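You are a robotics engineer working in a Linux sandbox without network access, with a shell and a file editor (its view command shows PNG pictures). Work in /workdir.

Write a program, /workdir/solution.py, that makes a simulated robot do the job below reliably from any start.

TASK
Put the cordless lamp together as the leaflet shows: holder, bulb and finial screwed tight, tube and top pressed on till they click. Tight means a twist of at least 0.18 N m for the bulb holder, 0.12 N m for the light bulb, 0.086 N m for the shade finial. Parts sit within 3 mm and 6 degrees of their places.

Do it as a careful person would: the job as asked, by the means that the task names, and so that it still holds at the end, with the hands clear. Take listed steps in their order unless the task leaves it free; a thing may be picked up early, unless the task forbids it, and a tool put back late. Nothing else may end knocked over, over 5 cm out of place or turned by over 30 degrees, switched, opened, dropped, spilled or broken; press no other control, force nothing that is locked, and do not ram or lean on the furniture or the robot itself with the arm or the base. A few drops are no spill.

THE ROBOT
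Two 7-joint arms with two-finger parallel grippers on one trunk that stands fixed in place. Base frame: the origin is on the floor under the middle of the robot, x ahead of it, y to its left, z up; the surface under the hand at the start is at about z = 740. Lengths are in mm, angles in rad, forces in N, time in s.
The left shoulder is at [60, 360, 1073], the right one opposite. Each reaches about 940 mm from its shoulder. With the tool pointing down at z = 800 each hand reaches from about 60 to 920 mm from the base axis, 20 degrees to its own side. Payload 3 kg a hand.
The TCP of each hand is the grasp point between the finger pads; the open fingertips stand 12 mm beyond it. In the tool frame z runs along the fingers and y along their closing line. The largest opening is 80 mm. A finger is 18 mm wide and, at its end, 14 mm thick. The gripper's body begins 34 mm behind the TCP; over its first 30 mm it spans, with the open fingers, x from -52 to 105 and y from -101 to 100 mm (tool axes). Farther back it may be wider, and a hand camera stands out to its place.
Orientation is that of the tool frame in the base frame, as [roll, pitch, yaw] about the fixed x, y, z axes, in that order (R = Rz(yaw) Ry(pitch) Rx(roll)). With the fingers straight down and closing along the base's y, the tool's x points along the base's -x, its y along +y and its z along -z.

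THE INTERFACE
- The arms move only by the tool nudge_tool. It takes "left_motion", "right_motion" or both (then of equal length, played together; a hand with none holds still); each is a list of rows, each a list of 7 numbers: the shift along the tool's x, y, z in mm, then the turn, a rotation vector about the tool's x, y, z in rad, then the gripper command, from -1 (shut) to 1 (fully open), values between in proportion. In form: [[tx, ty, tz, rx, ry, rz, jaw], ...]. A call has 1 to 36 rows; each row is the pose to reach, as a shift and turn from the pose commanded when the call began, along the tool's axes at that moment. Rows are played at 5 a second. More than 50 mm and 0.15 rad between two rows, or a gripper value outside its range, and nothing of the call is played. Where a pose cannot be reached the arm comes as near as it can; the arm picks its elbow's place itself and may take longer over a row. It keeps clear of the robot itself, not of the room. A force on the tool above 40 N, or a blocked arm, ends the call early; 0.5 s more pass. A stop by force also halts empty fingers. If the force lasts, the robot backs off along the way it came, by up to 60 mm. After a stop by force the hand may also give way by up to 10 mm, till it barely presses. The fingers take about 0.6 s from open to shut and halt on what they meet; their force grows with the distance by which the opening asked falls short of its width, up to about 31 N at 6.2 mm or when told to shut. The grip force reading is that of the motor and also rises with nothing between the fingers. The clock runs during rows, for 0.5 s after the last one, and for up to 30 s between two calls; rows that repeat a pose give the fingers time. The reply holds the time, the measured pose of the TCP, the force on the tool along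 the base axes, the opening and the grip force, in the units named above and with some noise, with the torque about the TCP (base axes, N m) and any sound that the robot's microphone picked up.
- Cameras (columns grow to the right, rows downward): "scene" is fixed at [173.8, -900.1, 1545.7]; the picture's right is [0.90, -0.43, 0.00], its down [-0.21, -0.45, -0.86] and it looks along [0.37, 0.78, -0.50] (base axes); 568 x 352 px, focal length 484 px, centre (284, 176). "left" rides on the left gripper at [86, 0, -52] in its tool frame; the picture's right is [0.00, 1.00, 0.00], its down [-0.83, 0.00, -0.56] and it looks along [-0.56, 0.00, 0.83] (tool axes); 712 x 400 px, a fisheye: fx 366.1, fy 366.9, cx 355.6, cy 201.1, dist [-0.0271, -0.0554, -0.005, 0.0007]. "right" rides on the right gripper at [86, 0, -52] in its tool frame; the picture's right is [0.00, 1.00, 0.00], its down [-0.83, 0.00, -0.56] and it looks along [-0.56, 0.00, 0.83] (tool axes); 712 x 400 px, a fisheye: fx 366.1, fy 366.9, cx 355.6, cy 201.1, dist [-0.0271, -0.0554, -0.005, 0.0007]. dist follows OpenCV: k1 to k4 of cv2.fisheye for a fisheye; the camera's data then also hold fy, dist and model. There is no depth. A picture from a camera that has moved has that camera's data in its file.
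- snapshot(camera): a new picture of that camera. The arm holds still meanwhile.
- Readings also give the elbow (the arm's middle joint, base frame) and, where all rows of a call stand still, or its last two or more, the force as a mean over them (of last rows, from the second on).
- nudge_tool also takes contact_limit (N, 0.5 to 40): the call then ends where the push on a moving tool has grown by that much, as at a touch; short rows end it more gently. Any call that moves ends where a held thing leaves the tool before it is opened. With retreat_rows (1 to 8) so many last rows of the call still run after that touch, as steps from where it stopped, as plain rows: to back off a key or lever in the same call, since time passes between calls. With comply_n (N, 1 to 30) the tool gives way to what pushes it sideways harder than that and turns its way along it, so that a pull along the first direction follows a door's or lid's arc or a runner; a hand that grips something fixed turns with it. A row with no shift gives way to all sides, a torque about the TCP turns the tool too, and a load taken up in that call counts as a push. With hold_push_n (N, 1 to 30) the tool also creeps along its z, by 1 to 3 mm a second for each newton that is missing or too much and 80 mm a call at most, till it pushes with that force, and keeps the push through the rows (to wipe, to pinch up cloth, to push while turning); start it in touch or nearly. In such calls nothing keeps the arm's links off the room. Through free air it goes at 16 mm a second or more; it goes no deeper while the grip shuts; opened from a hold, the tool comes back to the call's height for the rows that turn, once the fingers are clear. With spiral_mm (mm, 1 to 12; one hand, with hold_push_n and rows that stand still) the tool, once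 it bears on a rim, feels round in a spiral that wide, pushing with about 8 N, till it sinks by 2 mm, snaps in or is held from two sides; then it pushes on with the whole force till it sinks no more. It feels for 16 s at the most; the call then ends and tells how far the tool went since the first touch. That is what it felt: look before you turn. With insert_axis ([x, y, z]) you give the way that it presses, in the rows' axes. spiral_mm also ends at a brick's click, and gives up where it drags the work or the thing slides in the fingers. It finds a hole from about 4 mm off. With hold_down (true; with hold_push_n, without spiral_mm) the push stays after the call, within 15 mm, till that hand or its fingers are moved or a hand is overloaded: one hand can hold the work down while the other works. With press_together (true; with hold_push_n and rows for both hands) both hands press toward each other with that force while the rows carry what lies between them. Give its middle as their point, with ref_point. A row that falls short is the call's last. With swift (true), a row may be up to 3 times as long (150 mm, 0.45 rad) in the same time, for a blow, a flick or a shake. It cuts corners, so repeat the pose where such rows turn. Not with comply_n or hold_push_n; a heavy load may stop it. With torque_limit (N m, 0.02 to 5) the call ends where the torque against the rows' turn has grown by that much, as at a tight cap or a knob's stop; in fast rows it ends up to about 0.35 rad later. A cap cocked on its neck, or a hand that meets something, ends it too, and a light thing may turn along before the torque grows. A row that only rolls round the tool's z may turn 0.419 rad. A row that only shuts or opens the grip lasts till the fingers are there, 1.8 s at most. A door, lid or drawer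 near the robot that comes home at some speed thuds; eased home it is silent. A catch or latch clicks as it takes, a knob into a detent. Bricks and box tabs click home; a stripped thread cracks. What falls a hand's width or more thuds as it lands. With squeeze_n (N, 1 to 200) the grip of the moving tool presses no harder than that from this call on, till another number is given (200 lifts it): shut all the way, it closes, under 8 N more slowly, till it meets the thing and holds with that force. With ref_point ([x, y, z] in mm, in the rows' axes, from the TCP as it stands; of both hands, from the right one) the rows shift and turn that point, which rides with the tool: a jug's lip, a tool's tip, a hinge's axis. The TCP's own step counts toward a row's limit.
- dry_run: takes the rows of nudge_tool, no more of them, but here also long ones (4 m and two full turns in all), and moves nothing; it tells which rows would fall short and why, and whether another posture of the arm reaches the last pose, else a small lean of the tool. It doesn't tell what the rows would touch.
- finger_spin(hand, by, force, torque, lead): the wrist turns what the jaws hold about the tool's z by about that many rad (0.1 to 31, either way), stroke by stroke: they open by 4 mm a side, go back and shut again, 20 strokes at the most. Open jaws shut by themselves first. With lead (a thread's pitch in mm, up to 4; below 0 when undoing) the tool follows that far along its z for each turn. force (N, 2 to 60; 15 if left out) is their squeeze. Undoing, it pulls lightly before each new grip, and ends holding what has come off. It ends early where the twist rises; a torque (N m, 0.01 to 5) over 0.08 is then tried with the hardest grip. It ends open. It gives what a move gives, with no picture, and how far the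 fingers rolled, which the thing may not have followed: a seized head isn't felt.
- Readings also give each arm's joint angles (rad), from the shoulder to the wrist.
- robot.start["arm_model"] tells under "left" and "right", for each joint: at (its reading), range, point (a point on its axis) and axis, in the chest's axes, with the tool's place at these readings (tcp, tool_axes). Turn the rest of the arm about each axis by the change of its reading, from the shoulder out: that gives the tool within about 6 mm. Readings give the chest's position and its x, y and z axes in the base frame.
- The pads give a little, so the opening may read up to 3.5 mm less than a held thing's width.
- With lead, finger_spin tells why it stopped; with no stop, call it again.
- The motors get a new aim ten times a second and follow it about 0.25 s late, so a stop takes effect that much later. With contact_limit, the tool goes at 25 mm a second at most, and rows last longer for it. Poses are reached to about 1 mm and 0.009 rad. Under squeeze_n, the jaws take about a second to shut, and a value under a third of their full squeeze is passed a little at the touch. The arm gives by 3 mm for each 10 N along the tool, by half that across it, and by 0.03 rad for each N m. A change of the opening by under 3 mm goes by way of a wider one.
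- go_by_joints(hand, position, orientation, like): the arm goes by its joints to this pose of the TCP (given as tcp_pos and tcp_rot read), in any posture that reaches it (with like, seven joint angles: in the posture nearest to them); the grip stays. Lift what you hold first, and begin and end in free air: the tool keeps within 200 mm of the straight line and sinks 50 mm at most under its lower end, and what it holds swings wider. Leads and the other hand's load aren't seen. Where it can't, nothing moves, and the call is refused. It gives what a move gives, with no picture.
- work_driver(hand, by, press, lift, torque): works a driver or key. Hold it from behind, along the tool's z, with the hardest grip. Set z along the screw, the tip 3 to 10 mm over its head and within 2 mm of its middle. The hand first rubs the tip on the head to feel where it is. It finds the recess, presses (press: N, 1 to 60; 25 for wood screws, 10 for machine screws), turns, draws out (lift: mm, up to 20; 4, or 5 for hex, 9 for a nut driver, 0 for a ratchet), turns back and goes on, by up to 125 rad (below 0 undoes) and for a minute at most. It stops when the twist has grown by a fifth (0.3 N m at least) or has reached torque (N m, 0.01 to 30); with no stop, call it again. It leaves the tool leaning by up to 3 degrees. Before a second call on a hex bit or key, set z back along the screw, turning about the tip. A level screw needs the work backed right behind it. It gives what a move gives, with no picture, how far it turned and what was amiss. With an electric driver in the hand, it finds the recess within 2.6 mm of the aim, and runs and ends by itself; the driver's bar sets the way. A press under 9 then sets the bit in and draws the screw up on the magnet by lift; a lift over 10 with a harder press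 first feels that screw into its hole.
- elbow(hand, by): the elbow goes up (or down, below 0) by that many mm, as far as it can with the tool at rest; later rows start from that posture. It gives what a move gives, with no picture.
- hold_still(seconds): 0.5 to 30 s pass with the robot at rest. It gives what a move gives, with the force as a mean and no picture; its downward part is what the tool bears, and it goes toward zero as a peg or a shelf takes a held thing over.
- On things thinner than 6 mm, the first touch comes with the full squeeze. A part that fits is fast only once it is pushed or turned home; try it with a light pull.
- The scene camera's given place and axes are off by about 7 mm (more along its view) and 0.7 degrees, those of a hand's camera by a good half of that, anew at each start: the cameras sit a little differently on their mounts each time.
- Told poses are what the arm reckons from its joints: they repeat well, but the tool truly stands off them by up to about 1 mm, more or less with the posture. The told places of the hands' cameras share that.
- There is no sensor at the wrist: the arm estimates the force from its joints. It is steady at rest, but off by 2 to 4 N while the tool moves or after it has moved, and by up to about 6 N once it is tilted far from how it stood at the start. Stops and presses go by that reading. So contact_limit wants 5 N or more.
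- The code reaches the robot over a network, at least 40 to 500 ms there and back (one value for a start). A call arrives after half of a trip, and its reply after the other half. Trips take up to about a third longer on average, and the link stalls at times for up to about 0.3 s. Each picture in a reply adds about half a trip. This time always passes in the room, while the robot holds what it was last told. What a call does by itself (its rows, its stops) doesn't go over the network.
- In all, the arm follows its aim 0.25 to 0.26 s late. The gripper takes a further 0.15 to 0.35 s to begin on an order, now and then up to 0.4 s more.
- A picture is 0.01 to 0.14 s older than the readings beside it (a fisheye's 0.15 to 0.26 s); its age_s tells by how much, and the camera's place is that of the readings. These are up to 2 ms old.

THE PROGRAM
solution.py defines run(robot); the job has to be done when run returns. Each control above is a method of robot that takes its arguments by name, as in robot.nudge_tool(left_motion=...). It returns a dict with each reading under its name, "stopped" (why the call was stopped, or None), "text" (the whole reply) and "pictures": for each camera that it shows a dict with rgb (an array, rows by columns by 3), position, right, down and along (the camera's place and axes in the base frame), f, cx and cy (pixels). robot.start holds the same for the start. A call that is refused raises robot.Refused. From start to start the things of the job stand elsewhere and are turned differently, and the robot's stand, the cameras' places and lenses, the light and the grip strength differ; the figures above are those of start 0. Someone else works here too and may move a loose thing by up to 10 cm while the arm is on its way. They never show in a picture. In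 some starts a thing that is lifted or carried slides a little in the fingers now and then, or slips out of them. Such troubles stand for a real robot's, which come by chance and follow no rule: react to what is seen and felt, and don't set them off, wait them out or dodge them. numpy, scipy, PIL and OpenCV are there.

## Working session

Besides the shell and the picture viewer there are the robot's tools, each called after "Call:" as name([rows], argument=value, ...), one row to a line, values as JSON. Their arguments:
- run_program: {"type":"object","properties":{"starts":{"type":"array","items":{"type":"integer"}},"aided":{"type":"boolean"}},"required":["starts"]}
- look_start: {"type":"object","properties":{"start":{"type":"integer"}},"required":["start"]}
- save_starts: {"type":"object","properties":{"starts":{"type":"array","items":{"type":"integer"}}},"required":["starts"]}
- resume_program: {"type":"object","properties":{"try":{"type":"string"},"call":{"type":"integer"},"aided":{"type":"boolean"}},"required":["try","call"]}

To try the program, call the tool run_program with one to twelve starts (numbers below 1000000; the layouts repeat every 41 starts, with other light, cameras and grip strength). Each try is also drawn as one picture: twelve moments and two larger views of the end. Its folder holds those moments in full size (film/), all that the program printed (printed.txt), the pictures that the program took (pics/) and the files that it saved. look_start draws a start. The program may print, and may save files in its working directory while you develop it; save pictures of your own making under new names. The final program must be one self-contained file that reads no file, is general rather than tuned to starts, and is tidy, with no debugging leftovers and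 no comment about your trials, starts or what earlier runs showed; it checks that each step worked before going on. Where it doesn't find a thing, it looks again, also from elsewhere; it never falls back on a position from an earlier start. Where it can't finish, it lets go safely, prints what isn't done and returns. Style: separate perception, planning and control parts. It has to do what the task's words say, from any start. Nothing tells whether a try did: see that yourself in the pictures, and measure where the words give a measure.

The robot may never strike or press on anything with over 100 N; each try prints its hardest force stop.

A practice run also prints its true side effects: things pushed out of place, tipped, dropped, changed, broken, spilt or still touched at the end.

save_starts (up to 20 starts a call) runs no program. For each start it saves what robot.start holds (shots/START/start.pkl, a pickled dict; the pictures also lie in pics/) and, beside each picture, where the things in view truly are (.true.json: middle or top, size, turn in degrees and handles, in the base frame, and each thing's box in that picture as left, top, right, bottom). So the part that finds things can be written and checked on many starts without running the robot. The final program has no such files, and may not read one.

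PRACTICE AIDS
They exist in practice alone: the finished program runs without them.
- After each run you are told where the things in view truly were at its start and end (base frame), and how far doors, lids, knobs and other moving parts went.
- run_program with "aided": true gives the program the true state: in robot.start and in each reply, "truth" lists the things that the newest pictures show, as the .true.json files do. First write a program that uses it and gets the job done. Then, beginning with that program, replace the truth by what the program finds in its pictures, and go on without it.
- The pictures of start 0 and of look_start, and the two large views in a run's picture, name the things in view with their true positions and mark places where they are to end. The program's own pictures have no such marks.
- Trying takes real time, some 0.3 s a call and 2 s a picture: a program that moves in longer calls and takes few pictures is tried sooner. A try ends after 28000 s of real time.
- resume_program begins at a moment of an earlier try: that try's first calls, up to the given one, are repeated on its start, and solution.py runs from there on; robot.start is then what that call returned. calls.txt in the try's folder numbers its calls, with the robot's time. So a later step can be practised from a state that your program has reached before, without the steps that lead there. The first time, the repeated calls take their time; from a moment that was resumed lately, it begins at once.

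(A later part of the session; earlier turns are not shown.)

```bash
cd /workdir; ls; ls src dev; wc -l src/*.py; cat src/d_plan.py
```

```text
dev
pics
runs
shots
solution.py
src
src_015
src_020
src_024
src_026
src_028
src_036
start0
view
dev:
base.py
brief.py
build.py
clut.png
clut2.png
core.py
data.py
e1.py
e10.py
e11.py
e12.py
e13.py
e14.py
e15.py
e16.py
e17.py
e18.py
e19.py
e2.py
e20.py
e21.py
e22.py
e3.py
e4.py
e5.py
e6.py
e7.py
e8.py
e9.py
ed.py
exp_dry.py
exp_dry2.py
exp_elbow.py
exp_fall.py
exp_over.py
exp_survey.py
fall.sh
falls.py
hooks.py
ins.py
lay.png
layouts.pkl
layouts.py
leaf.py
montage.py
mounts.pkl
prof.py
prof2.py
r1.pkl
r2.pkl
raw.py
rect.py
rl.py
s1.txt
s2.txt
s26.pkl
scenes015.pkl
scenes031.pkl
seg.sh
sheet.py
sim.py
slid2.py
slides.py
surv
surv.py
t1.py
t10.py
t11.py
t12.py
t13.py
t14.py
t15.py
t16.py
t17.py
t18.py
t19.py
t2.py
t20.py
t21.py
t22.py
t23.py
t24.py
t25.py
t26.py
t27.py
t28.py
t29.py
t3.py
t30.py
t31.py
t32.py
t33.py
t34.py
t35.py
t36.py
t37.py
t38.py
t4.py
t40.py
t41.py
t42.py
t43.py
t44.py
t45.py
t46.py
t47.py
t48.py
t49.py
t5.py
t50.py
t51.py
t52.py
t53.py
t54.py
t6.py
t7.py
t8.py
t9.py
unused.py
x.png

src:
a_parts.py
b_percep.py
c_find.py
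d_plan.py
e_control.py
  158 src/a_parts.py
  273 src/b_percep.py
  309 src/c_find.py
  499 src/d_plan.py
  630 src/e_control.py
 1869 total


# ======================================================================================
# Planning
# ======================================================================================

DOWN = np.diag([-1.0, 1.0, -1.0])
FINGERTIP = 12.0                    # how far the fingers stand beyond the TCP
PALM = 34.0                         # how far the gripper's body begins behind it
LONGEST_STRETCH = 714.0             # from shoulder to wrist
UPPER_ARM, LOWER_ARM = 326.6, 392.8
LAST_JOINT = (-3.65, 2.08)
FOREARM = np.array([(length, share * aside) for length, aside in ((0, 72), (45, 68), (90, 56), (135, 36))
                    for share in (-1, -0.5, 0, 0.5, 1)] + [(length, 0) for length in (180, 225, 270, 320)])
HOMES = {"left": np.array([400.0, 330.0, TABLE + 320]), "right": np.array([360.0, -480.0, TABLE + 320])}


def swing(yaw, tilt):
    """A tilt about the fingers' closing line, then a yaw about the vertical."""
    (cy, ct), (sy, st) = np.cos([yaw, tilt]), np.sin([yaw, tilt])
    return np.array([[cy * ct, -sy, cy * st], [sy * ct, cy, sy * st], [-st, 0.0, ct]])


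@dataclass
class Stance:
    """A pose of a hand whose closing line is level. The yaw is not wrapped: it tells how the wrist is wound."""
    point: np.ndarray
    yaw: float = 0.0
    tilt: float = 0.0

    @property
    def axes(self):
        return swing(self.yaw, self.tilt) @ DOWN

    def raised(self, by):
        return Stance(self.point + by * UP, self.yaw, self.tilt)

    def at_height(self, z):
        return self.raised(z - self.point[2])

    def likeness(self, other):
        """1 for much the same stance, and somewhat less for one that only has its fingertips in the same places."""
        if np.linalg.norm(self.point - other.point) > 25 or abs(np.sin(self.yaw - other.yaw)) > 0.4:
            return 0.0
        return 1.0 if abs(self.yaw - other.yaw) < 0.5 and abs(self.tilt - other.tilt) < 0.2 else 0.75

    def toward(self, other, share):
        return Stance(*(a + share * (b - a) for a, b in zip(vars(self).values(), vars(other).values())))


def divided(stances, stride, turn):
    """The way on from the first stance through the others, in steps that shift and turn no farther than this."""
    steps = []
    for start, end in itertools.pairwise(stances):
        count = max(np.linalg.norm(end.point - start.point) / stride,
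                    np.hypot(end.yaw - start.yaw, end.tilt - start.tilt) / turn)
        steps += [start.toward(end, share) for share in np.linspace(0, 1, int(count) + 2)[1:]]
    return steps


@functools.cache
def hand_balls(opening):
    """Balls (x, y, z, radius) in the tool's axes that fill the hand, the two fingertips first."""
    finger = (7, 3, 9), (9, -12, 11), (17, -26, 12)
    balls = [(0, side * (opening / 2 + y), z, r) for y, z, r in finger for side in (-1, 1)]
    balls += [(x, y, -PALM - 5, 5) for x in (-47, -20, 7, 32) for y in np.linspace(-96, 96, 9)]
    balls += [(x, y, -PALM - 5, 5) for x in (55, 78, 100) for y in (-25, 0, 25)]
    balls += [(-5, y, -75, 38) for y in (-63, -21, 21, 63)] + [(80, 0, -68, 30), (58, 0, -120, 34)]
    balls += [(0, 0, z, 54) for z in range(-115, -240, -30)]
    return np.array(balls, float)


class Limb:
    """The geometry of one arm."""

    def __init__(self, side, shoulder):
        self.side, self.shoulder = side, shoulder
        self.winding = 1.0 if side == "left" else -1.0
        self.home = Stance(HOMES[side])
        x, y, _ = HOMES["right" if side == "left" else "left"]
        self.other_hand = np.array([x - 40, y, 150.0, np.inf])      # a post round it where it is parked

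    def bearing(self, point):
        return float(np.arctan2(point[1] - self.shoulder[1], point[0] - self.shoulder[0]))

    def wrist(self, stance):
        along = stance.axes[:, 2]
        flange = stance.point - 207 * along
        back = self.shoulder - flange
        return flange + 88 * unit(back - (back @ along) * along)

    def reaches(self, xy):
        """Whether the hand can get to a place on the table in some stance."""
        return xy[0] > 260 and np.linalg.norm(xy - self.shoulder[:2]) < 900

    def stretch(self, stance):
        return float(np.linalg.norm(self.wrist(stance) - self.shoulder))

    def forearm(self, stance):
        """The way from the wrist to the raised elbow, and the way at right angles to it under the arm."""
        back = self.shoulder - self.wrist(stance)
        span = np.linalg.norm(back)
        rise = np.arccos(min(1.0, (span ** 2 + LOWER_ARM ** 2 - UPPER_ARM ** 2) / (2 * span * LOWER_ARM)))
        back, over = back / span, unit(UP - back[2] * back / span ** 2)
        return np.cos(rise) * back + np.sin(rise) * over, np.sin(rise) * back - np.cos(rise) * over

    def bend(self, stance):
        """How far the wrist is bent down; it cannot be bent far the other way."""
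        to_elbow, under = self.forearm(stance)
        return float(np.arctan2(stance.axes[:, 2] @ under, -stance.axes[:, 2] @ to_elbow)) - 0.21

    def folded(self, stance):
        """Whether the upper arm leans back; on a straight way to such a stance the elbow swings out sideways."""
        return np.linalg.norm((stance.point - self.shoulder)[:2]) < 520

    def posture(self, stance):
        """Roughly the joint angles for a stance with the elbow on top."""
        bearing = self.bearing(stance.point)
        return [-self.winding * bearing, 0.0, 0.0, 2.1, 0.0, 1.0, self.winding * float(stance.yaw - bearing)]

    def drawn_in(self, stance):
        """The stance, brought nearer to the shoulder as far as it is out of reach."""
        inward = unit((self.shoulder - stance.point) * [1, 1, 0])
        while self.stretch(stance) > LONGEST_STRETCH:
            stance = Stance(stance.point + 2 * inward, stance.yaw, stance.tilt)
        return stance

    def yaws(self, point, first=None, step=np.pi / 12):
        """The yaws that the wrist allows at a point, in steps from the first."""
        bearing = self.bearing(point)
        yaws = (bearing if first is None else first) + step * np.arange(-48, 49)
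        wound = self.winding * (yaws - bearing)
        return yaws[(wound > LAST_JOINT[0] + 0.4) & (wound < LAST_JOINT[1] - 0.4)]

    def balls(self, stance, opening):
        """Balls in the base frame that fill the hand, the wrist and the forearm."""
        hand = hand_balls(opening)
        wrist, forearm = self.wrist(stance), self.forearm(stance)[0]
        across = unit(np.cross(forearm, stance.axes[:, 2]))
        centres = np.vstack([stance.point + hand[:, :3] @ stance.axes.T, wrist + FOREARM @ [forearm, across]])
        return np.column_stack([centres, np.r_[hand[:, 3], np.full(len(FOREARM), 56.0)]])

    def cost(self, stance, opening, posts):
        """How awkward a stance is and how near it comes to things; infinite where it cannot be taken."""
        stretch = self.stretch(stance)
        if stretch > LONGEST_STRETCH:
            return np.inf
        bend, balls, posts = self.bend(stance), self.balls(stance, opening), np.vstack([posts, self.other_hand])
        if bend < -0.35 or np.min(balls[2:, 2] - balls[2:, 3]) < TABLE + 2:
            return np.inf
        aside = np.hypot(balls[:, :1] - posts[:, 0], balls[:, 1:2] - posts[:, 1]) - posts[:, 2]
        above = balls[:, 2:3] - posts[:, 3]
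        gaps = np.hypot(np.maximum(aside, 0), np.maximum(above, 0)) + np.minimum(np.maximum(aside, above), 0)
        gaps = gaps.min(axis=1, initial=np.inf) - balls[:, 3]
        if gaps.min() < 0:
            return np.inf
        crowding = np.sum((np.maximum(14 - gaps, 0) / 7) ** 2) + np.interp(gaps.min(), [0, 5, 10, 35], [8, 1, 0.5, 0])
        posture = 0.2 * (stance.yaw - self.bearing(stance.point)) ** 2 + 4 * stance.tilt ** 2 + 1.5 * abs(stance.tilt)
        return crowding + posture + 1.5 * ramp(stretch, 670, LONGEST_STRETCH) ** 2 + 4 * ramp(bend, 0.35, -0.35) ** 2


@dataclass
class Hold:
    """A part in a hand: its underside in the tool's axes, and the hand's tilt at which it is upright."""
    part: Part
    base: np.ndarray
    slant: float
    opening: float              # of the fingers before and after
    kept_tilt: float = None     # a lying part that is gripped askew can only be carried as it lay

    @property
    def axis(self):
        return DOWN @ swing(0.0, -self.slant) @ UP

    def stance(self, xy, height, yaw, tilt=None):
        """The hand's stance with the part's middle over xy and its lowest point at a height over the table."""
        stance = Stance(np.zeros(3), yaw, self.slant if tilt is None else tilt)
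        middle = [*xy, TABLE + height + self.part.rest_height(stance.tilt - self.slant)]
        stance.point = middle - stance.axes @ (self.base + self.part.middle * self.axis)
        return stance

    def shortfall(self, tilt):
        """How far over the table the part still is when the hand is as low as it can go."""
        balls, stance = hand_balls(self.opening)[2:], self.stance((0, 0), 0.0, 0.0, tilt)
        depth = max(np.max(balls[:, 3] - balls[:, :3] @ stance.axes[2]) + 2.1, fingertip_depth(tilt))
        return max(0.0, TABLE + depth - stance.point[2])

    def on_table(self, xy, yaw, tilt):
        return self.stance(xy, self.shortfall(tilt), yaw, tilt)

    def releases(self):
        """The tilts at which the part can be let go on the table, the most upright first.

        A disc can only be turned over if it is let go a little above the table.
        """
        tilts = np.linspace(self.slant, 0.0, int(abs(self.slant) / 0.06) + 1)
        tilts = tilts[abs(tilts) < 1.55] if self.kept_tilt is None else [self.kept_tilt]
        leeway = 30.0 if self.part.flat and abs(self.slant) > 2 else 0.0
        return [float(tilt) for tilt in tilts if self.shortfall(tilt) <= leeway]

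    def toppling(self, tilt):
        """The cost of letting go at a tilt at which the part is not upright; if it cannot stand, it had best lie."""
        part, lean = self.part, abs(tilt - self.slant)
        topples = np.arctan2(part.profile[0, 0], part.middle)
        lying = [45 + 15 * abs(lean - rest) for rest in np.radians(part.leans) if rest < 3 and not part.flat]
        return min([60 * ramp(lean, 0.7 * topples - 0.07, topples) ** 2 + 20 * lean, *lying])


def fingertip_depth(tilt):
    return FINGERTIP * np.cos(tilt) + 9 * abs(np.sin(tilt))


def grasp_of(part, pose, yaw, tilt):
    """The stance in which a hand takes a part, with palm and fingertips clear, and the hold that comes of it."""
    grip, width, kept_tilt = part.grip, part.width, None
    turn = wrapped(2 * (yaw - pose.heading)) / 2
    if pose.lies and abs(turn) > 0.2:
        grip, kept_tilt = part.middle, tilt
        closing = np.array([-np.sin(yaw), np.cos(yaw), 0.0])
        ahead, behind = (part.extent(grip, np.arccos(way * closing @ pose.axis)) for way in (1, -1))
        width, between_pads = ahead + behind, width / np.cos(turn) + 18 * abs(np.tan(turn))
        centre = pose.at(grip) + (width < between_pads) * (ahead - behind) / 2 * closing
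        width, pose = min(width, between_pads), resting(part, centre[:2], pose.heading + turn, pose.lean)
    slant = tilt if pose.lean == 0 else wrapped(tilt - np.copysign(pose.lean, np.cos(yaw - pose.heading)))
    stance = Stance(pose.at(grip), yaw, tilt)
    stance.point -= max(part.extent(grip, slant) - PALM + 2.5, 4.0 * pose.lies) * stance.axes[:, 2]
    lowest = TABLE + (grip - FINGERTIP if pose.lean == 0 else 2.0)
    stance.point[2] = max(stance.point[2], lowest + fingertip_depth(tilt))
    opening = min(80.0, round(width) + 24.0) if width < 74 else 0.0
    return stance, Hold(part, stance.axes.T @ (pose.base - stance.point), slant, opening, kept_tilt)


def upright_hold(part):
    return grasp_of(part, standing((0, 0)), 0.0, 0.0)[1]


def posts_of(part, pose):
    if pose.lean == 0:
        return [(*pose.base[:2], radius, pose.base[2] + top) for radius, top in part.terraces]
    middle = pose.at(part.middle)
    return [(*middle[:2], max(part.radius, 0.6 * part.height), middle[2] + part.extent(part.middle, pose.lean))]


@dataclass
class Scene:
    """What is believed to be on the table."""
    lamp: np.ndarray = None
    count: int = 0                                  # of the parts that are on the lamp
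    loose: dict = field(default_factory=dict)       # the poses of the others
    clutter: np.ndarray = field(default_factory=lambda: np.zeros((0, 4)))
    unseen: set = field(default_factory=set)        # the parts that were not known when the clutter was mapped
    misses: list = field(default_factory=list)      # the stances in which a grasp has failed

    def things(self, without=()):
        """The known things with their poses; FOOT stands for the lamp."""
        lamp = [] if FOOT in without else [(lamp_with(self.count), standing(self.lamp))]
        return lamp + [(part, pose) for part, pose in self.loose.items() if part not in without]

    def posts(self, near, without=(), within=300.0):
        posts = np.vstack([self.clutter, *(posts_of(*thing) for thing in self.things(without))])
        return posts[np.linalg.norm(posts[:, :2] - near[:2], axis=1) - posts[:, 2] < within]

    def chance(self, part, xy):
        """How likely it is that a part is there: not in another or in something tall, and hardly on clutter."""
        under = self.clutter[np.linalg.norm(self.clutter[:, :2] - xy, axis=1) < 12]
        others = [(other, pose.at(other.middle)[:2]) for other, pose in self.things(without=(part,))]
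        if (np.any(under[:, 3] > TABLE + max(part.height, 2 * part.radius) + 30)
                or any(overlap(Find(part, standing(xy)), *other) for other in others)):
            return 0.0
        return 0.25 if len(under) and part not in self.unseen else 1.0

    def place(self, part, pose):
        """Notes where a part is; what was taken for clutter there is that part."""
        self.loose[part] = pose
        if part in self.unseen:
            apart = np.linalg.norm(self.clutter[:, :2] - pose.at(part.middle)[:2], axis=1)
            self.clutter = self.clutter[apart > max(part.radius, 0.6 * part.height) + 20]
            self.unseen.remove(part)

    def note_which_end(self, part, axis):
        """On its side the holder looks much the same either way round: its top is where it was when let go."""
        pose = self.loose.get(part)
        if part is HOLDER and pose and pose.lies and pose.axis @ axis < 0:
            self.loose[part] = Pose(pose.at(part.height), -pose.axis)

    def skyline(self):
        if self.lamp is None:
            return TABLE + FOOT.height
        return max(post[3] for thing in self.things() for post in posts_of(*thing))

    def later(self, count):
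        """The scene as it will be when so many parts are on the lamp."""
        loose = {part: self.loose[part] for part in ORDER[count:] if part in self.loose}
        return replace(self, count=count, loose=loose)

    def without(self, part):
        return replace(self, loose={other: pose for other, pose in self.loose.items() if other is not part})

    def pose_of(self, part):
        return standing(self.lamp) if part is FOOT else self.loose[part]


@dataclass
class Plan:
    """Take a part, and bring it over the lamp or to a free spot on the table."""
    cost: float
    limb: Limb
    grasp: Stance
    hold: Hold
    spot: np.ndarray        # None for the lamp
    yaw: float
    tilt: float


class Planner:
    SPOTS = np.array(list(itertools.product(np.arange(420.0, 761, 20), np.arange(-360.0, 361, 20))))
    DETOUR = 3.0        # the cost of setting a part down on the way

    def __init__(self, limbs):
        self.limbs = limbs

    def grasps(self, scene, part):
        """The ways to take a part, the best first: (cost, limb, stance, hold). In a tight place more are tried."""
        found = self.best_grasps(scene, part, 1)
        if all(cost > 2 * self.DETOUR for cost, *_ in found):
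            found = self.best_grasps(scene, part, 2)
        fallen = scene.pose_of(part).lean > 0
        return sorted(found, key=lambda grasp: grasp[0] + (self.righting(grasp[3]) if fallen else 0.0))

    def best_grasps(self, scene, part, fineness):
        """For each arm, tilt and way round, the best grasp on a grid of yaws and tilts."""
        pose = scene.pose_of(part)
        posts = scene.posts(pose.base, without=(part,))
        tilts = np.arange(-44, 61, 4) if pose.lean else np.linspace(-45, 45, 12 * fineness + 1)
        found = {}
        for limb in self.limbs:
            yaws = limb.yaws(pose.base, pose.heading if pose.lies else None, np.pi / 12 / fineness)
            for yaw, tilt in itertools.product(yaws, np.radians(tilts)):
                stance, hold = grasp_of(part, pose, yaw, tilt)
                cost = limb.cost(stance, hold.opening, posts) if hold.opening else np.inf
                cost += self.DETOUR * (sum(map(stance.likeness, scene.misses)) ** 2 + 2 * (hold.kept_tilt is not None))
                key = limb, tilt, round(hold.slant, 2), hold.kept_tilt
                if cost < found.get(key, [np.inf])[0]:
                    found[key] = cost, limb, stance, hold
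        return found.values()

    @staticmethod
    def righting(hold):
        """The least that it will cost to set a fallen part down from this hold."""
        return min((hold.toppling(tilt) + 3 * tilt ** 2 for tilt in hold.releases()), default=np.inf)

    def mounting(self, scene, limb, hold):
        """The best yaw in which an arm puts a held part on the lamp: (cost, yaw)."""
        part, options = hold.part, [(np.inf, 0.0)]
        if abs(hold.slant) <= (0.01 if part.fixing != "loose" else 0.45):
            posts = scene.posts(scene.lamp, without=(part, FOOT))
            for yaw in limb.yaws(scene.lamp):
                above = hold.stance(scene.lamp, lamp_with(scene.count).height + 5, yaw)
                if limb.stretch(above) < LONGEST_STRETCH:
                    options.append((limb.cost(hold.stance(scene.lamp, part.lands, yaw), hold.opening, posts), yaw))
        return min(options)

    def mounting_plans(self, scene, part):
        if scene.pose_of(part).lean > 0:
            return []
        plans = []
        for cost, limb, stance, hold in self.grasps(scene, part):
            more, yaw = self.mounting(scene, limb, hold)
            plans.append(Plan(cost + more, limb, stance, hold, None, yaw, hold.slant))
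        return sorted((plan for plan in plans if plan.cost < np.inf), key=lambda plan: plan.cost)

    def free_spot(self, scene, part, limb, failed=()):
        """A new and roomy place in easy reach of this arm, and of one that reaches the lamp well."""
        lamp_limb = min(self.limbs, key=lambda other: np.linalg.norm(scene.lamp - other.shoulder[:2]))
        if np.linalg.norm(scene.lamp - limb.shoulder[:2]) < 745:
            lamp_limb = limb
        pose = scene.pose_of(part)
        posts = scene.posts(scene.lamp, without=(part,), within=np.inf)
        posts = np.vstack([posts, limb.other_hand, lamp_limb.other_hand])
        room = (np.linalg.norm(self.SPOTS[:, None] - posts[:, :2], axis=2) - posts[:, 2]).min(axis=1)
        far = np.max([np.linalg.norm(self.SPOTS - arm.shoulder[:2], axis=1) for arm in (limb, lamp_limb)], axis=0)
        from_lamp, from_part = (np.linalg.norm(self.SPOTS - xy, axis=1) for xy in (scene.lamp, pose.base[:2]))
        cost = (8 * ramp(room - part.radius, 110, 0) ** 2 + 10 * ramp(far, 680, 800) ** 2
                + 10 * ramp(from_lamp, 260, 100) ** 2 + ramp(self.SPOTS[:, 0], 500, 400) ** 2 + from_part / 600)
        cost[room < part.radius + 15] = np.inf
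        for spot in failed:
            cost[np.linalg.norm(self.SPOTS - spot, axis=1) < 80] = np.inf
        best = np.inf, self.SPOTS[np.argmin(cost)]
        for index in np.argsort(cost)[:40]:
            if cost[index] < best[0]:
                spot = self.SPOTS[index]
                near, hold = scene.posts(spot, without=(part,)), upright_hold(part)
                retaking = min(lamp_limb.cost(hold.stance(spot, 0.0, yaw), hold.opening, near)
                               for yaw in lamp_limb.yaws(spot, step=np.pi / 6))
                best = min(best, (cost[index] + retaking, spot), key=lambda option: option[0])
        return best[1]

    def setting_down(self, scene, limb, hold, spot):
        """The ways to set a held part down, as nearly upright as can be: (cost, yaw, tilt), the best first."""
        posts, options = scene.posts(spot, without=(hold.part,)), []
        for tilt in hold.releases():
            if hold.toppling(tilt) < min(options, default=[np.inf])[0]:
                for yaw in limb.yaws(spot, step=np.pi / 6):
                    cost = limb.cost(hold.on_table(spot, yaw, tilt), hold.opening, posts)
                    options.append((cost + hold.toppling(tilt), yaw, tilt))
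        return sorted(option for option in options if option[0] < np.inf)

    def shifting_plans(self, scene, part, spot=None):
        """Plans that set a part down upright on a free spot."""
        spots = {limb: self.free_spot(scene, part, limb) if spot is None else spot for limb in self.limbs}
        plans = [Plan(cost + more + self.DETOUR, limb, stance, hold, spots[limb], yaw, tilt)
                 for cost, limb, stance, hold in self.grasps(scene, part)[:10]
                 for more, yaw, tilt in self.setting_down(scene, limb, hold, spots[limb])[:4]]
        return sorted(plans, key=lambda plan: plan.cost)

    def crowding(self, scene, part):
        """The cost of the best grasp of a part."""
        return min((grasp[0] for grasp in self.grasps(scene, part)), default=np.inf)

    def effort(self, scene, part):
        """The cost of getting hold of a part, and the neighbour that is best shifted for that, if any."""
        best = self.crowding(scene, part), None
        if best[0] > 2 * self.DETOUR:
            for other, pose in scene.loose.items():
                if other is not part and np.linalg.norm(pose.base - scene.loose[part].base) < 260 + other.radius:
                    cost = self.crowding(scene.without(other), part) + self.DETOUR
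                    if cost < best[0]:
                        best = min(best, (cost + self.crowding(scene, other), other), key=lambda option: option[0])
        return best

    def in_the_way(self, scene, part):
        """A part that is better shifted first: it crowds this one, or the growing lamp would crowd it."""
        for other, pose in scene.loose.items():
            if other is not part and np.linalg.norm(pose.base[:2] - scene.lamp) < 300:
                in_its_turn = self.effort(scene.later(ORDER.index(other)), other)[0]
                if in_its_turn > 2 * self.DETOUR:
                    now, neighbour = self.effort(scene, other)
                    if (now + self.DETOUR < in_its_turn
                            and now + 0.5 < self.effort(scene.later(scene.count + 1), other)[0]):
                        return neighbour or other
        return self.effort(scene, part)[1]

    def plans(self, scene, part):
        """The ways to bring a part onto the lamp or a step nearer to it, the best first."""
        later = min(self.DETOUR, *(self.mounting(scene, limb, upright_hold(part))[0] for limb in self.limbs))
        shifts = [replace(plan, cost=plan.cost + later) for plan in self.shifting_plans(scene, part)]
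        return sorted(self.mounting_plans(scene, part) + shifts, key=lambda plan: plan.cost)

    def foot_place(self, scene):
        """Where the foot must go for an arm to reach the lamp's top and the parts beside it; None if it may stay."""
        def stretch(xy):
            highest = Stance(np.array([*xy, TABLE + FINIAL.brink + FINIAL.grip + 5]))
            return min(limb.stretch(highest) for limb in self.limbs)

        def hemming(xy, part):
            return self.crowding(replace(scene, lamp=xy, loose={part: scene.loose[part]}), part)

        hemmed = [part for part, pose in scene.loose.items() if np.linalg.norm(pose.base[:2] - scene.lamp) < 200
                  and hemming(scene.lamp, part) > 4 * self.DETOUR]
        if stretch(scene.lamp) < LONGEST_STRETCH - 12 and not hemmed:
            return None
        posts = scene.posts(scene.lamp, without=(FOOT,))

        def cost(xy):
            room = np.min(np.linalg.norm(posts[:, :2] - xy, axis=1) - posts[:, 2], initial=200.0) - FOOT.radius
            return (ramp(stretch(xy), LONGEST_STRETCH - 30, LONGEST_STRETCH) ** 2 + 0.7 * ramp(room, 40, 0) ** 2
                    + 0.9 * max((ramp(hemming(xy, part), 0, 7 * self.DETOUR) for part in hemmed), default=0.0))

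        return min((scene.lamp + step * way[:2] for way in CIRCLE[::4] for step in (25, 40)), key=cost)

    def views_round(self, scene, limb, xy, count):
        """Stances from which an arm's camera sees a place closely, from sides as far apart as is safe."""
        posts, bearing = scene.posts(xy, within=500.0), limb.bearing(xy)

        def view(turn, back):
            yaw = bearing + turn
            x, y = xy - 64 * np.array([np.cos(yaw), np.sin(yaw)]) + back * unit(limb.home.point[:2] - xy)
            return limb.drawn_in(Stance(np.array([max(x, 350.0), y, scene.skyline() + 45]), yaw))

        def nearest_to(wish):
            def cost(option):
                return limb.cost(view(*option), 80.0, posts) + 3 * abs(option[0] - wish) + option[1] / 10

            return view(*min(itertools.product((wish, wish / 2, 0.0), (200, 100, 50, 0)), key=cost))

        return [nearest_to(wish) for wish in np.linspace(-0.9, 0.9, count)]

    def way(self, scene, limb, start, goal, hold=None):
        """Stances that lead from start to goal: straight up, across over everything, and straight down."""
        def hangs(stance):
            balls = limb.balls(stance, 80.0)
            lowest = np.min(balls[:, 2] - balls[:, 3])
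            if hold:
                middle = stance.point + stance.axes @ (hold.base + hold.part.middle * hold.axis)
                lowest = min(lowest, middle[2] - hold.part.rest_height(stance.tilt - hold.slant))
            return stance.point[2] - lowest

        height = scene.skyline() + 25 + max(hangs(start.toward(goal, share)) for share in (0.0, 0.5, 1.0))
        return [limb.drawn_in(end.at_height(max(height, end.point[2]))) for end in (start, goal)] + [goal]
```

```bash
cd /workdir; cat src/e_control.py | sed -n 1,330p
```

```text
# ======================================================================================
# Control
# ======================================================================================

SLIDE = 22.0        # how much lower a part may hang after it has slid in the fingers


class Setback(Exception):
    """A step has not worked, and can be tried again."""


class Slipped(Setback):
    """The part has left the fingers."""


class Stuck(Exception):
    """The job cannot be finished."""


class Arm(Limb):
    """Moves one hand, and takes pictures with its camera."""
    GIVE = 0.6          # mm by which the arm yields to each newton that it presses with

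    def __init__(self, robot, side):
        start = robot.start
        shoulder = np.array(start["arm_model"][side]["point"][0])
        super().__init__(side, start["chest position"] + shoulder @ np.array(start["chest axes"]))
        self.robot, self.jaw, self.hold, self.clicks = robot, 1.0, None, 0
        self.read(start)
        self.aim = self.point, self.axes
        self.lens = Lens(start["pictures"][side], self.point, self.axes)

    def read(self, reply):
        self.point = np.array(reply[f"{self.side}_tcp_pos"], float)
        self.axes = Rotation.from_euler("xyz", reply[f"{self.side}_tcp_rot"]).as_matrix()
        self.force = np.array(reply[f"{self.side}_force"], float)
        self.width = reply[f"{self.side}_gripper_width"]
        self.joints = reply[f"{self.side}_joint angles"]
        self.stopped = reply["stopped"]
        self.clicks += any(sound in str(reply.get("heard")) for sound in ("snap", "click"))

    def check_hold(self):
        if self.hold and self.width < self.hold.part.width / 2:
            part, self.hold = self.hold.part, None
            raise Slipped(f"the {part.name} has slipped out")

    @property
    def stance(self):
        """Where the hand was last told to be."""
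        point, axes = self.aim
        wound = self.bearing(point) + self.winding * self.joints[6]
        yaw = wound + wrapped(np.arctan2(-axes[0, 1], axes[1, 1]) - wound)
        return Stance(point, yaw, float(np.arctan2(axes[2, 0], -axes[2, 2])))

    def rows_to(self, stances):
        """The rows that lead through the stances; a turn runs on beyond a half turn rather than jumping back."""
        (point, axes), turn, rows = self.aim, np.zeros(3), []
        for stance in stances:
            short = Rotation.from_matrix(axes.T @ stance.axes).as_rotvec()
            turn = min(short, short - 2 * np.pi * unit(short), key=lambda way: np.linalg.norm(way - turn))
            rows.append(np.r_[(stance.point - point) @ axes, turn, self.jaw].tolist())
        return rows

    def steps(self, stances, stride, turn):
        """The way through the stances, kept within reach and cut into steps of about that size."""
        *rough, end = divided([self.stance, *stances], stride, turn)
        return divided([self.stance, *map(self.drawn_in, rough), end], 1.08 * stride, 1.08 * turn)

    def can_follow(self, stances):
        """Asks the robot, without moving, whether the arm gets through these stances."""
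        try:
            reply = self.robot.dry_run(**{f"{self.side}_motion": self.rows_to(self.steps(stances, 1000.0, 0.6))})
        except self.robot.Refused:
            return False
        return "every row is in reach" in reply["text"]

    def play(self, steps, **options):
        """Moves through the stances in one call; gives how far from the last the hand ends."""
        try:
            self.read(self.robot.nudge_tool(**{f"{self.side}_motion": self.rows_to(steps)}, **options))
        except self.robot.Refused as refusal:
            raise Setback(refusal) from refusal
        goal = steps[-1]
        astray = np.linalg.norm(self.point - goal.point)
        share = 1.0 if self.stopped or astray > 4 or "hold_push_n" in options else 0.4
        self.aim = (goal.point + share * (self.point - goal.point),
                    goal.axes @ turned(share * Rotation.from_matrix(goal.axes.T @ self.axes).as_rotvec()))
        self.check_hold()
        return astray

    def go(self, *stances, stride=45.0):
        """Through free air."""
        while stances:
            steps = self.steps(stances, stride, 0.135)
            steps, stances = steps[:21], steps[21:]
            astray = self.play(steps if stances else steps + steps[-1:])
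            if self.stopped or astray > 12:
                raise Setback(f"the {self.side} arm did not get through")

    def settle(self, stance):
        """Takes a stance that is near, as exactly as the arm can."""
        for _ in range(3):
            self.go(stance)
            if np.linalg.norm((self.point - stance.point)[:2]) < 0.45:
                return

    def feel_to(self, stance, stride, limit=6.0):
        """Down or up to a stance, or until the hand meets resistance; tells whether it got there."""
        way = np.sign(stance.point[2] - self.point[2])
        for _ in range(5):
            before = self.point[2]
            self.play(self.steps([stance], stride, 0.1)[:36], contact_limit=limit)
            if way * (stance.point[2] - self.point[2]) < 1.2:
                return True
            if way * (self.point[2] - before) < 1 or (self.stopped and -way * self.force[2] > 0.7 * limit):
                break
        return False

    def is_caught(self):
        """Tries with a light pull whether what is between the fingers holds on to something."""
        here = self.stance
        if not self.feel_to(here.raised(6), 0.5, limit=5.0):
            return True
        self.feel_to(here, 1.0)
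        return False

    def swing_to(self, stance):
        """To a stance by the joints, so that the elbow ends on top; stays where it is if there is no such way."""
        with contextlib.suppress(self.robot.Refused):
            self.read(self.robot.go_by_joints(hand=self.side, position=stance.point.tolist(), like=self.posture(stance),
                                              orientation=Rotation.from_matrix(stance.axes).as_euler("xyz").tolist()))
            self.aim = self.point, self.axes
            self.check_hold()

    def push(self, newtons, **options):
        """Presses straight down with that force, and eases off again."""
        self.play([self.stance] * 6, hold_push_n=newtons, **options)
        if self.force[2] > 6:
            self.play([self.stance.raised(self.GIVE * self.force[2])])

    def fingers(self, opening):
        """Opens the fingers that wide, or shuts them for 0."""
        self.jaw, self.hold = opening / 40 - 1.0, None
        self.play([self.stance])

    def spin(self, by, torque, lead):
        """Turns what lies between the fingers; gives how far, and whether the twist was reached."""
        self.hold = None
        reply = self.robot.finger_spin(hand=self.side, by=by, force=20, torque=torque, lead=lead)
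        self.read(reply)
        self.aim, self.jaw = (self.point, self.axes), self.width / 40 - 1.0
        return abs(float(reply["fingers rolled"])), "rose to the torque" in (self.stopped or "")

    def look(self):
        return Picture(self.robot.snapshot(camera=self.side)["pictures"][self.side], self.lens, self.width)

    @property
    def underside(self):
        """The height over the table of the held part's underside."""
        return (self.point + self.axes @ self.hold.base)[2] - TABLE


# x, y, yaw and tilt of the hands, the angles in degrees; the second round is for what the first has missed
SURVEYS = (
    {"left": [(400, 300, 0, 5), (640, 130, 65, 0), (640, 330, -65, 0), (640, 280, 5, -10), (520, 150, 0, 0)],
     "right": [(400, -300, 0, 5), (640, -330, 65, 0), (640, -30, -65, 0), (640, -230, 0, -12), (520, -30, 0, 0)]},
    {"left": [(380, 120, 0, 12), (520, 330, -40, 0), (740, 200, 75, 0), (740, 300, -80, 0), (540, 60, 50, 0)],
     "right": [(380, -120, 0, 12), (520, -380, 35, 0), (740, -300, 80, 0), (720, -120, -75, 0), (520, -100, -50, 0)]},
)


class Job:
    """Puts the lamp together, part by part, and checks each."""

    def __init__(self, robot):
        self.arms = [Arm(robot, side) for side in SIDES]
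        self.planner = Planner(self.arms)
        self.scene = Scene()
        self.lamp_views = {}        # for each arm, the number of parts on the lamp and its last pictures of it
        self.landmarks = {}         # for each thing that has not been touched since, its name in the calibration
        self.fast = set()           # the parts that were felt to be tight or heard to click
        self.done = []              # the parts that were also seen in their places

    def assemble(self):
        self.with_retries(self.take_stock)
        self.with_retries(self.bring_foot_in_reach)
        for part in ORDER:
            self.with_retries(self.install, part)
            self.done.append(part)

    def with_retries(self, step, *arguments):
        """Repeats a step until it tells that it is done."""
        trouble = None
        for _ in range(14):
            try:
                if step(*arguments):
                    return
            except Setback as setback:
                trouble = setback
        raise Stuck(trouble or "no way to go on was found")

    # ---- moving about ----

    def make_way_for(self, arm):
        for other in self.arms:
            if other is not arm:
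                self.park(other)

    def travel(self, arm, goal):
        self.make_way_for(arm)
        self.cross(arm, goal)

    def park(self, arm):
        if np.linalg.norm(arm.point - arm.home.point) > 10:
            self.cross(arm, arm.home)

    def cross(self, arm, goal):
        """Over everything to a stance, with the elbow kept from wandering sideways."""
        up, over, goal = self.planner.way(self.scene, arm, arm.stance, goal, arm.hold)
        far = np.linalg.norm(over.point - up.point) > 120
        if (far and arm.folded(over)) or abs(arm.joints[2]) > 0.3:
            up, over = (arm.drawn_in(stance.raised(30)) for stance in (up, over))
            arm.go(up)
            arm.swing_to(over if arm.folded(over) else up)
            arm.go(over, goal)
        else:
            arm.go(up, over, goal)

    def withdraw(self, arm):
        """Straight up, clear of everything, with the fingers wide open."""
        here = arm.stance
        arm.go(here.raised(15), self.planner.way(self.scene, arm, here, here.raised(15))[1], stride=25.0)
        arm.fingers(80)

    # ---- looking ----

    def survey(self, stations):
        pictures = []
        for arm in self.arms:
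            for x, y, yaw, tilt in stations[arm.side]:
                self.travel(arm, Stance(np.array([x, y, arm.home.point[2]]), *np.radians([yaw, tilt])))
                pictures.append(arm.look())
        return pictures

    def look_round(self, arm, xy, count):
        pictures = []
        for stance in self.planner.views_round(self.scene, arm, xy, count):
            self.travel(arm, stance)
            pictures.append(arm.look())
        return pictures

    def learn_from(self, part, pose, pictures):
        """Keeps the bearings of a part, which is one landmark for as long as it is not touched."""
        note_sightings(part, pose, pictures, self.landmarks.setdefault(part, object()), 6)

    def recalibrate(self):
        calibrate([arm.lens for arm in self.arms])

    def take_stock(self):
        """Finds the foot, the parts and the clutter, and calibrates the cameras on them."""
        pictures, found = [], {}
        for stations in SURVEYS:
            pictures += self.survey(stations)
            calibrate_on_table(pictures, [arm.lens for arm in self.arms])
            found = {find.part: find.pose for find in find_standing((FOOT, *ORDER), pictures)}
            if len(found) > len(ORDER):
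                break
        if FOOT not in found:
            raise Stuck("the lamp foot was not found")
        for part, pose in found.items():
            self.learn_from(part, pose, pictures)
        self.recalibrate()
        self.scene.clutter = clutter_posts(pictures, found.items())
        self.scene.lamp, self.scene.loose = found.pop(FOOT).base[:2], found
        self.scene.unseen = set(ORDER) - set(found)
        return True

    def nearest_arm(self, xy):
        return min(self.arms, key=lambda arm: np.linalg.norm(arm.shoulder[:2] - xy))

    def chance(self, part, xy):
        return self.scene.chance(part, xy) if self.nearest_arm(xy).reaches(xy) else 0.0

    def find_round(self, part, place):
        """Looks closely at a place from three sides; gives the part if it stands or lies near it."""
        return find_anyhow(part, self.look_round(self.nearest_arm(place), place, 3),
                           lambda xy: self.chance(part, xy) if np.linalg.norm(xy - place) < 190 else 0.0)

    def places_to_search(self, part):
        """One place after the other at which a survey shows something like the part."""
        tried = []

        def chance(xy):
            return 0.0 if any(np.linalg.norm(xy - place) < 60 for place in tried) else self.chance(part, xy)

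        for stations in SURVEYS:
            pictures = self.survey(stations)
            for _ in range(3):
                guess = find_anyhow(part, pictures, chance)
                if not guess:
                    break
                tried.append(guess.xy)
                yield guess.xy

    def search(self, part, *near):
        """Looks for a part that is not where it was: round the given places first, then everywhere."""
        self.scene.loose.pop(part, None)
        self.landmarks.pop(part, None)
        for place in itertools.chain(near, self.places_to_search(part)):
            find = self.find_round(part, place)
            if find and (find.pose.lean > 0 or find.score < SURE) and np.linalg.norm(find.xy - place) > 50:
                find = self.find_round(part, find.xy)
            if find and find.score > SURE:
                self.scene.place(part, find.pose)
                return

    def inspect_lamp(self, arm):
        """Looks at the lamp from several sides and measures its place; gives the pictures."""
        scene = self.scene
        for attempt in range(4):
            pictures = self.look_round(arm, scene.lamp, 2 if arm in self.lamp_views else 3)
            place = find_lamp(scene.count, pictures, scene.lamp)
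            if place is not None:
                break
            self.forget_lamp()
            place = find_lamp(scene.count, self.survey(SURVEYS[attempt % 2]) if attempt else pictures)
            scene.lamp = scene.lamp if place is None else place
        else:
```

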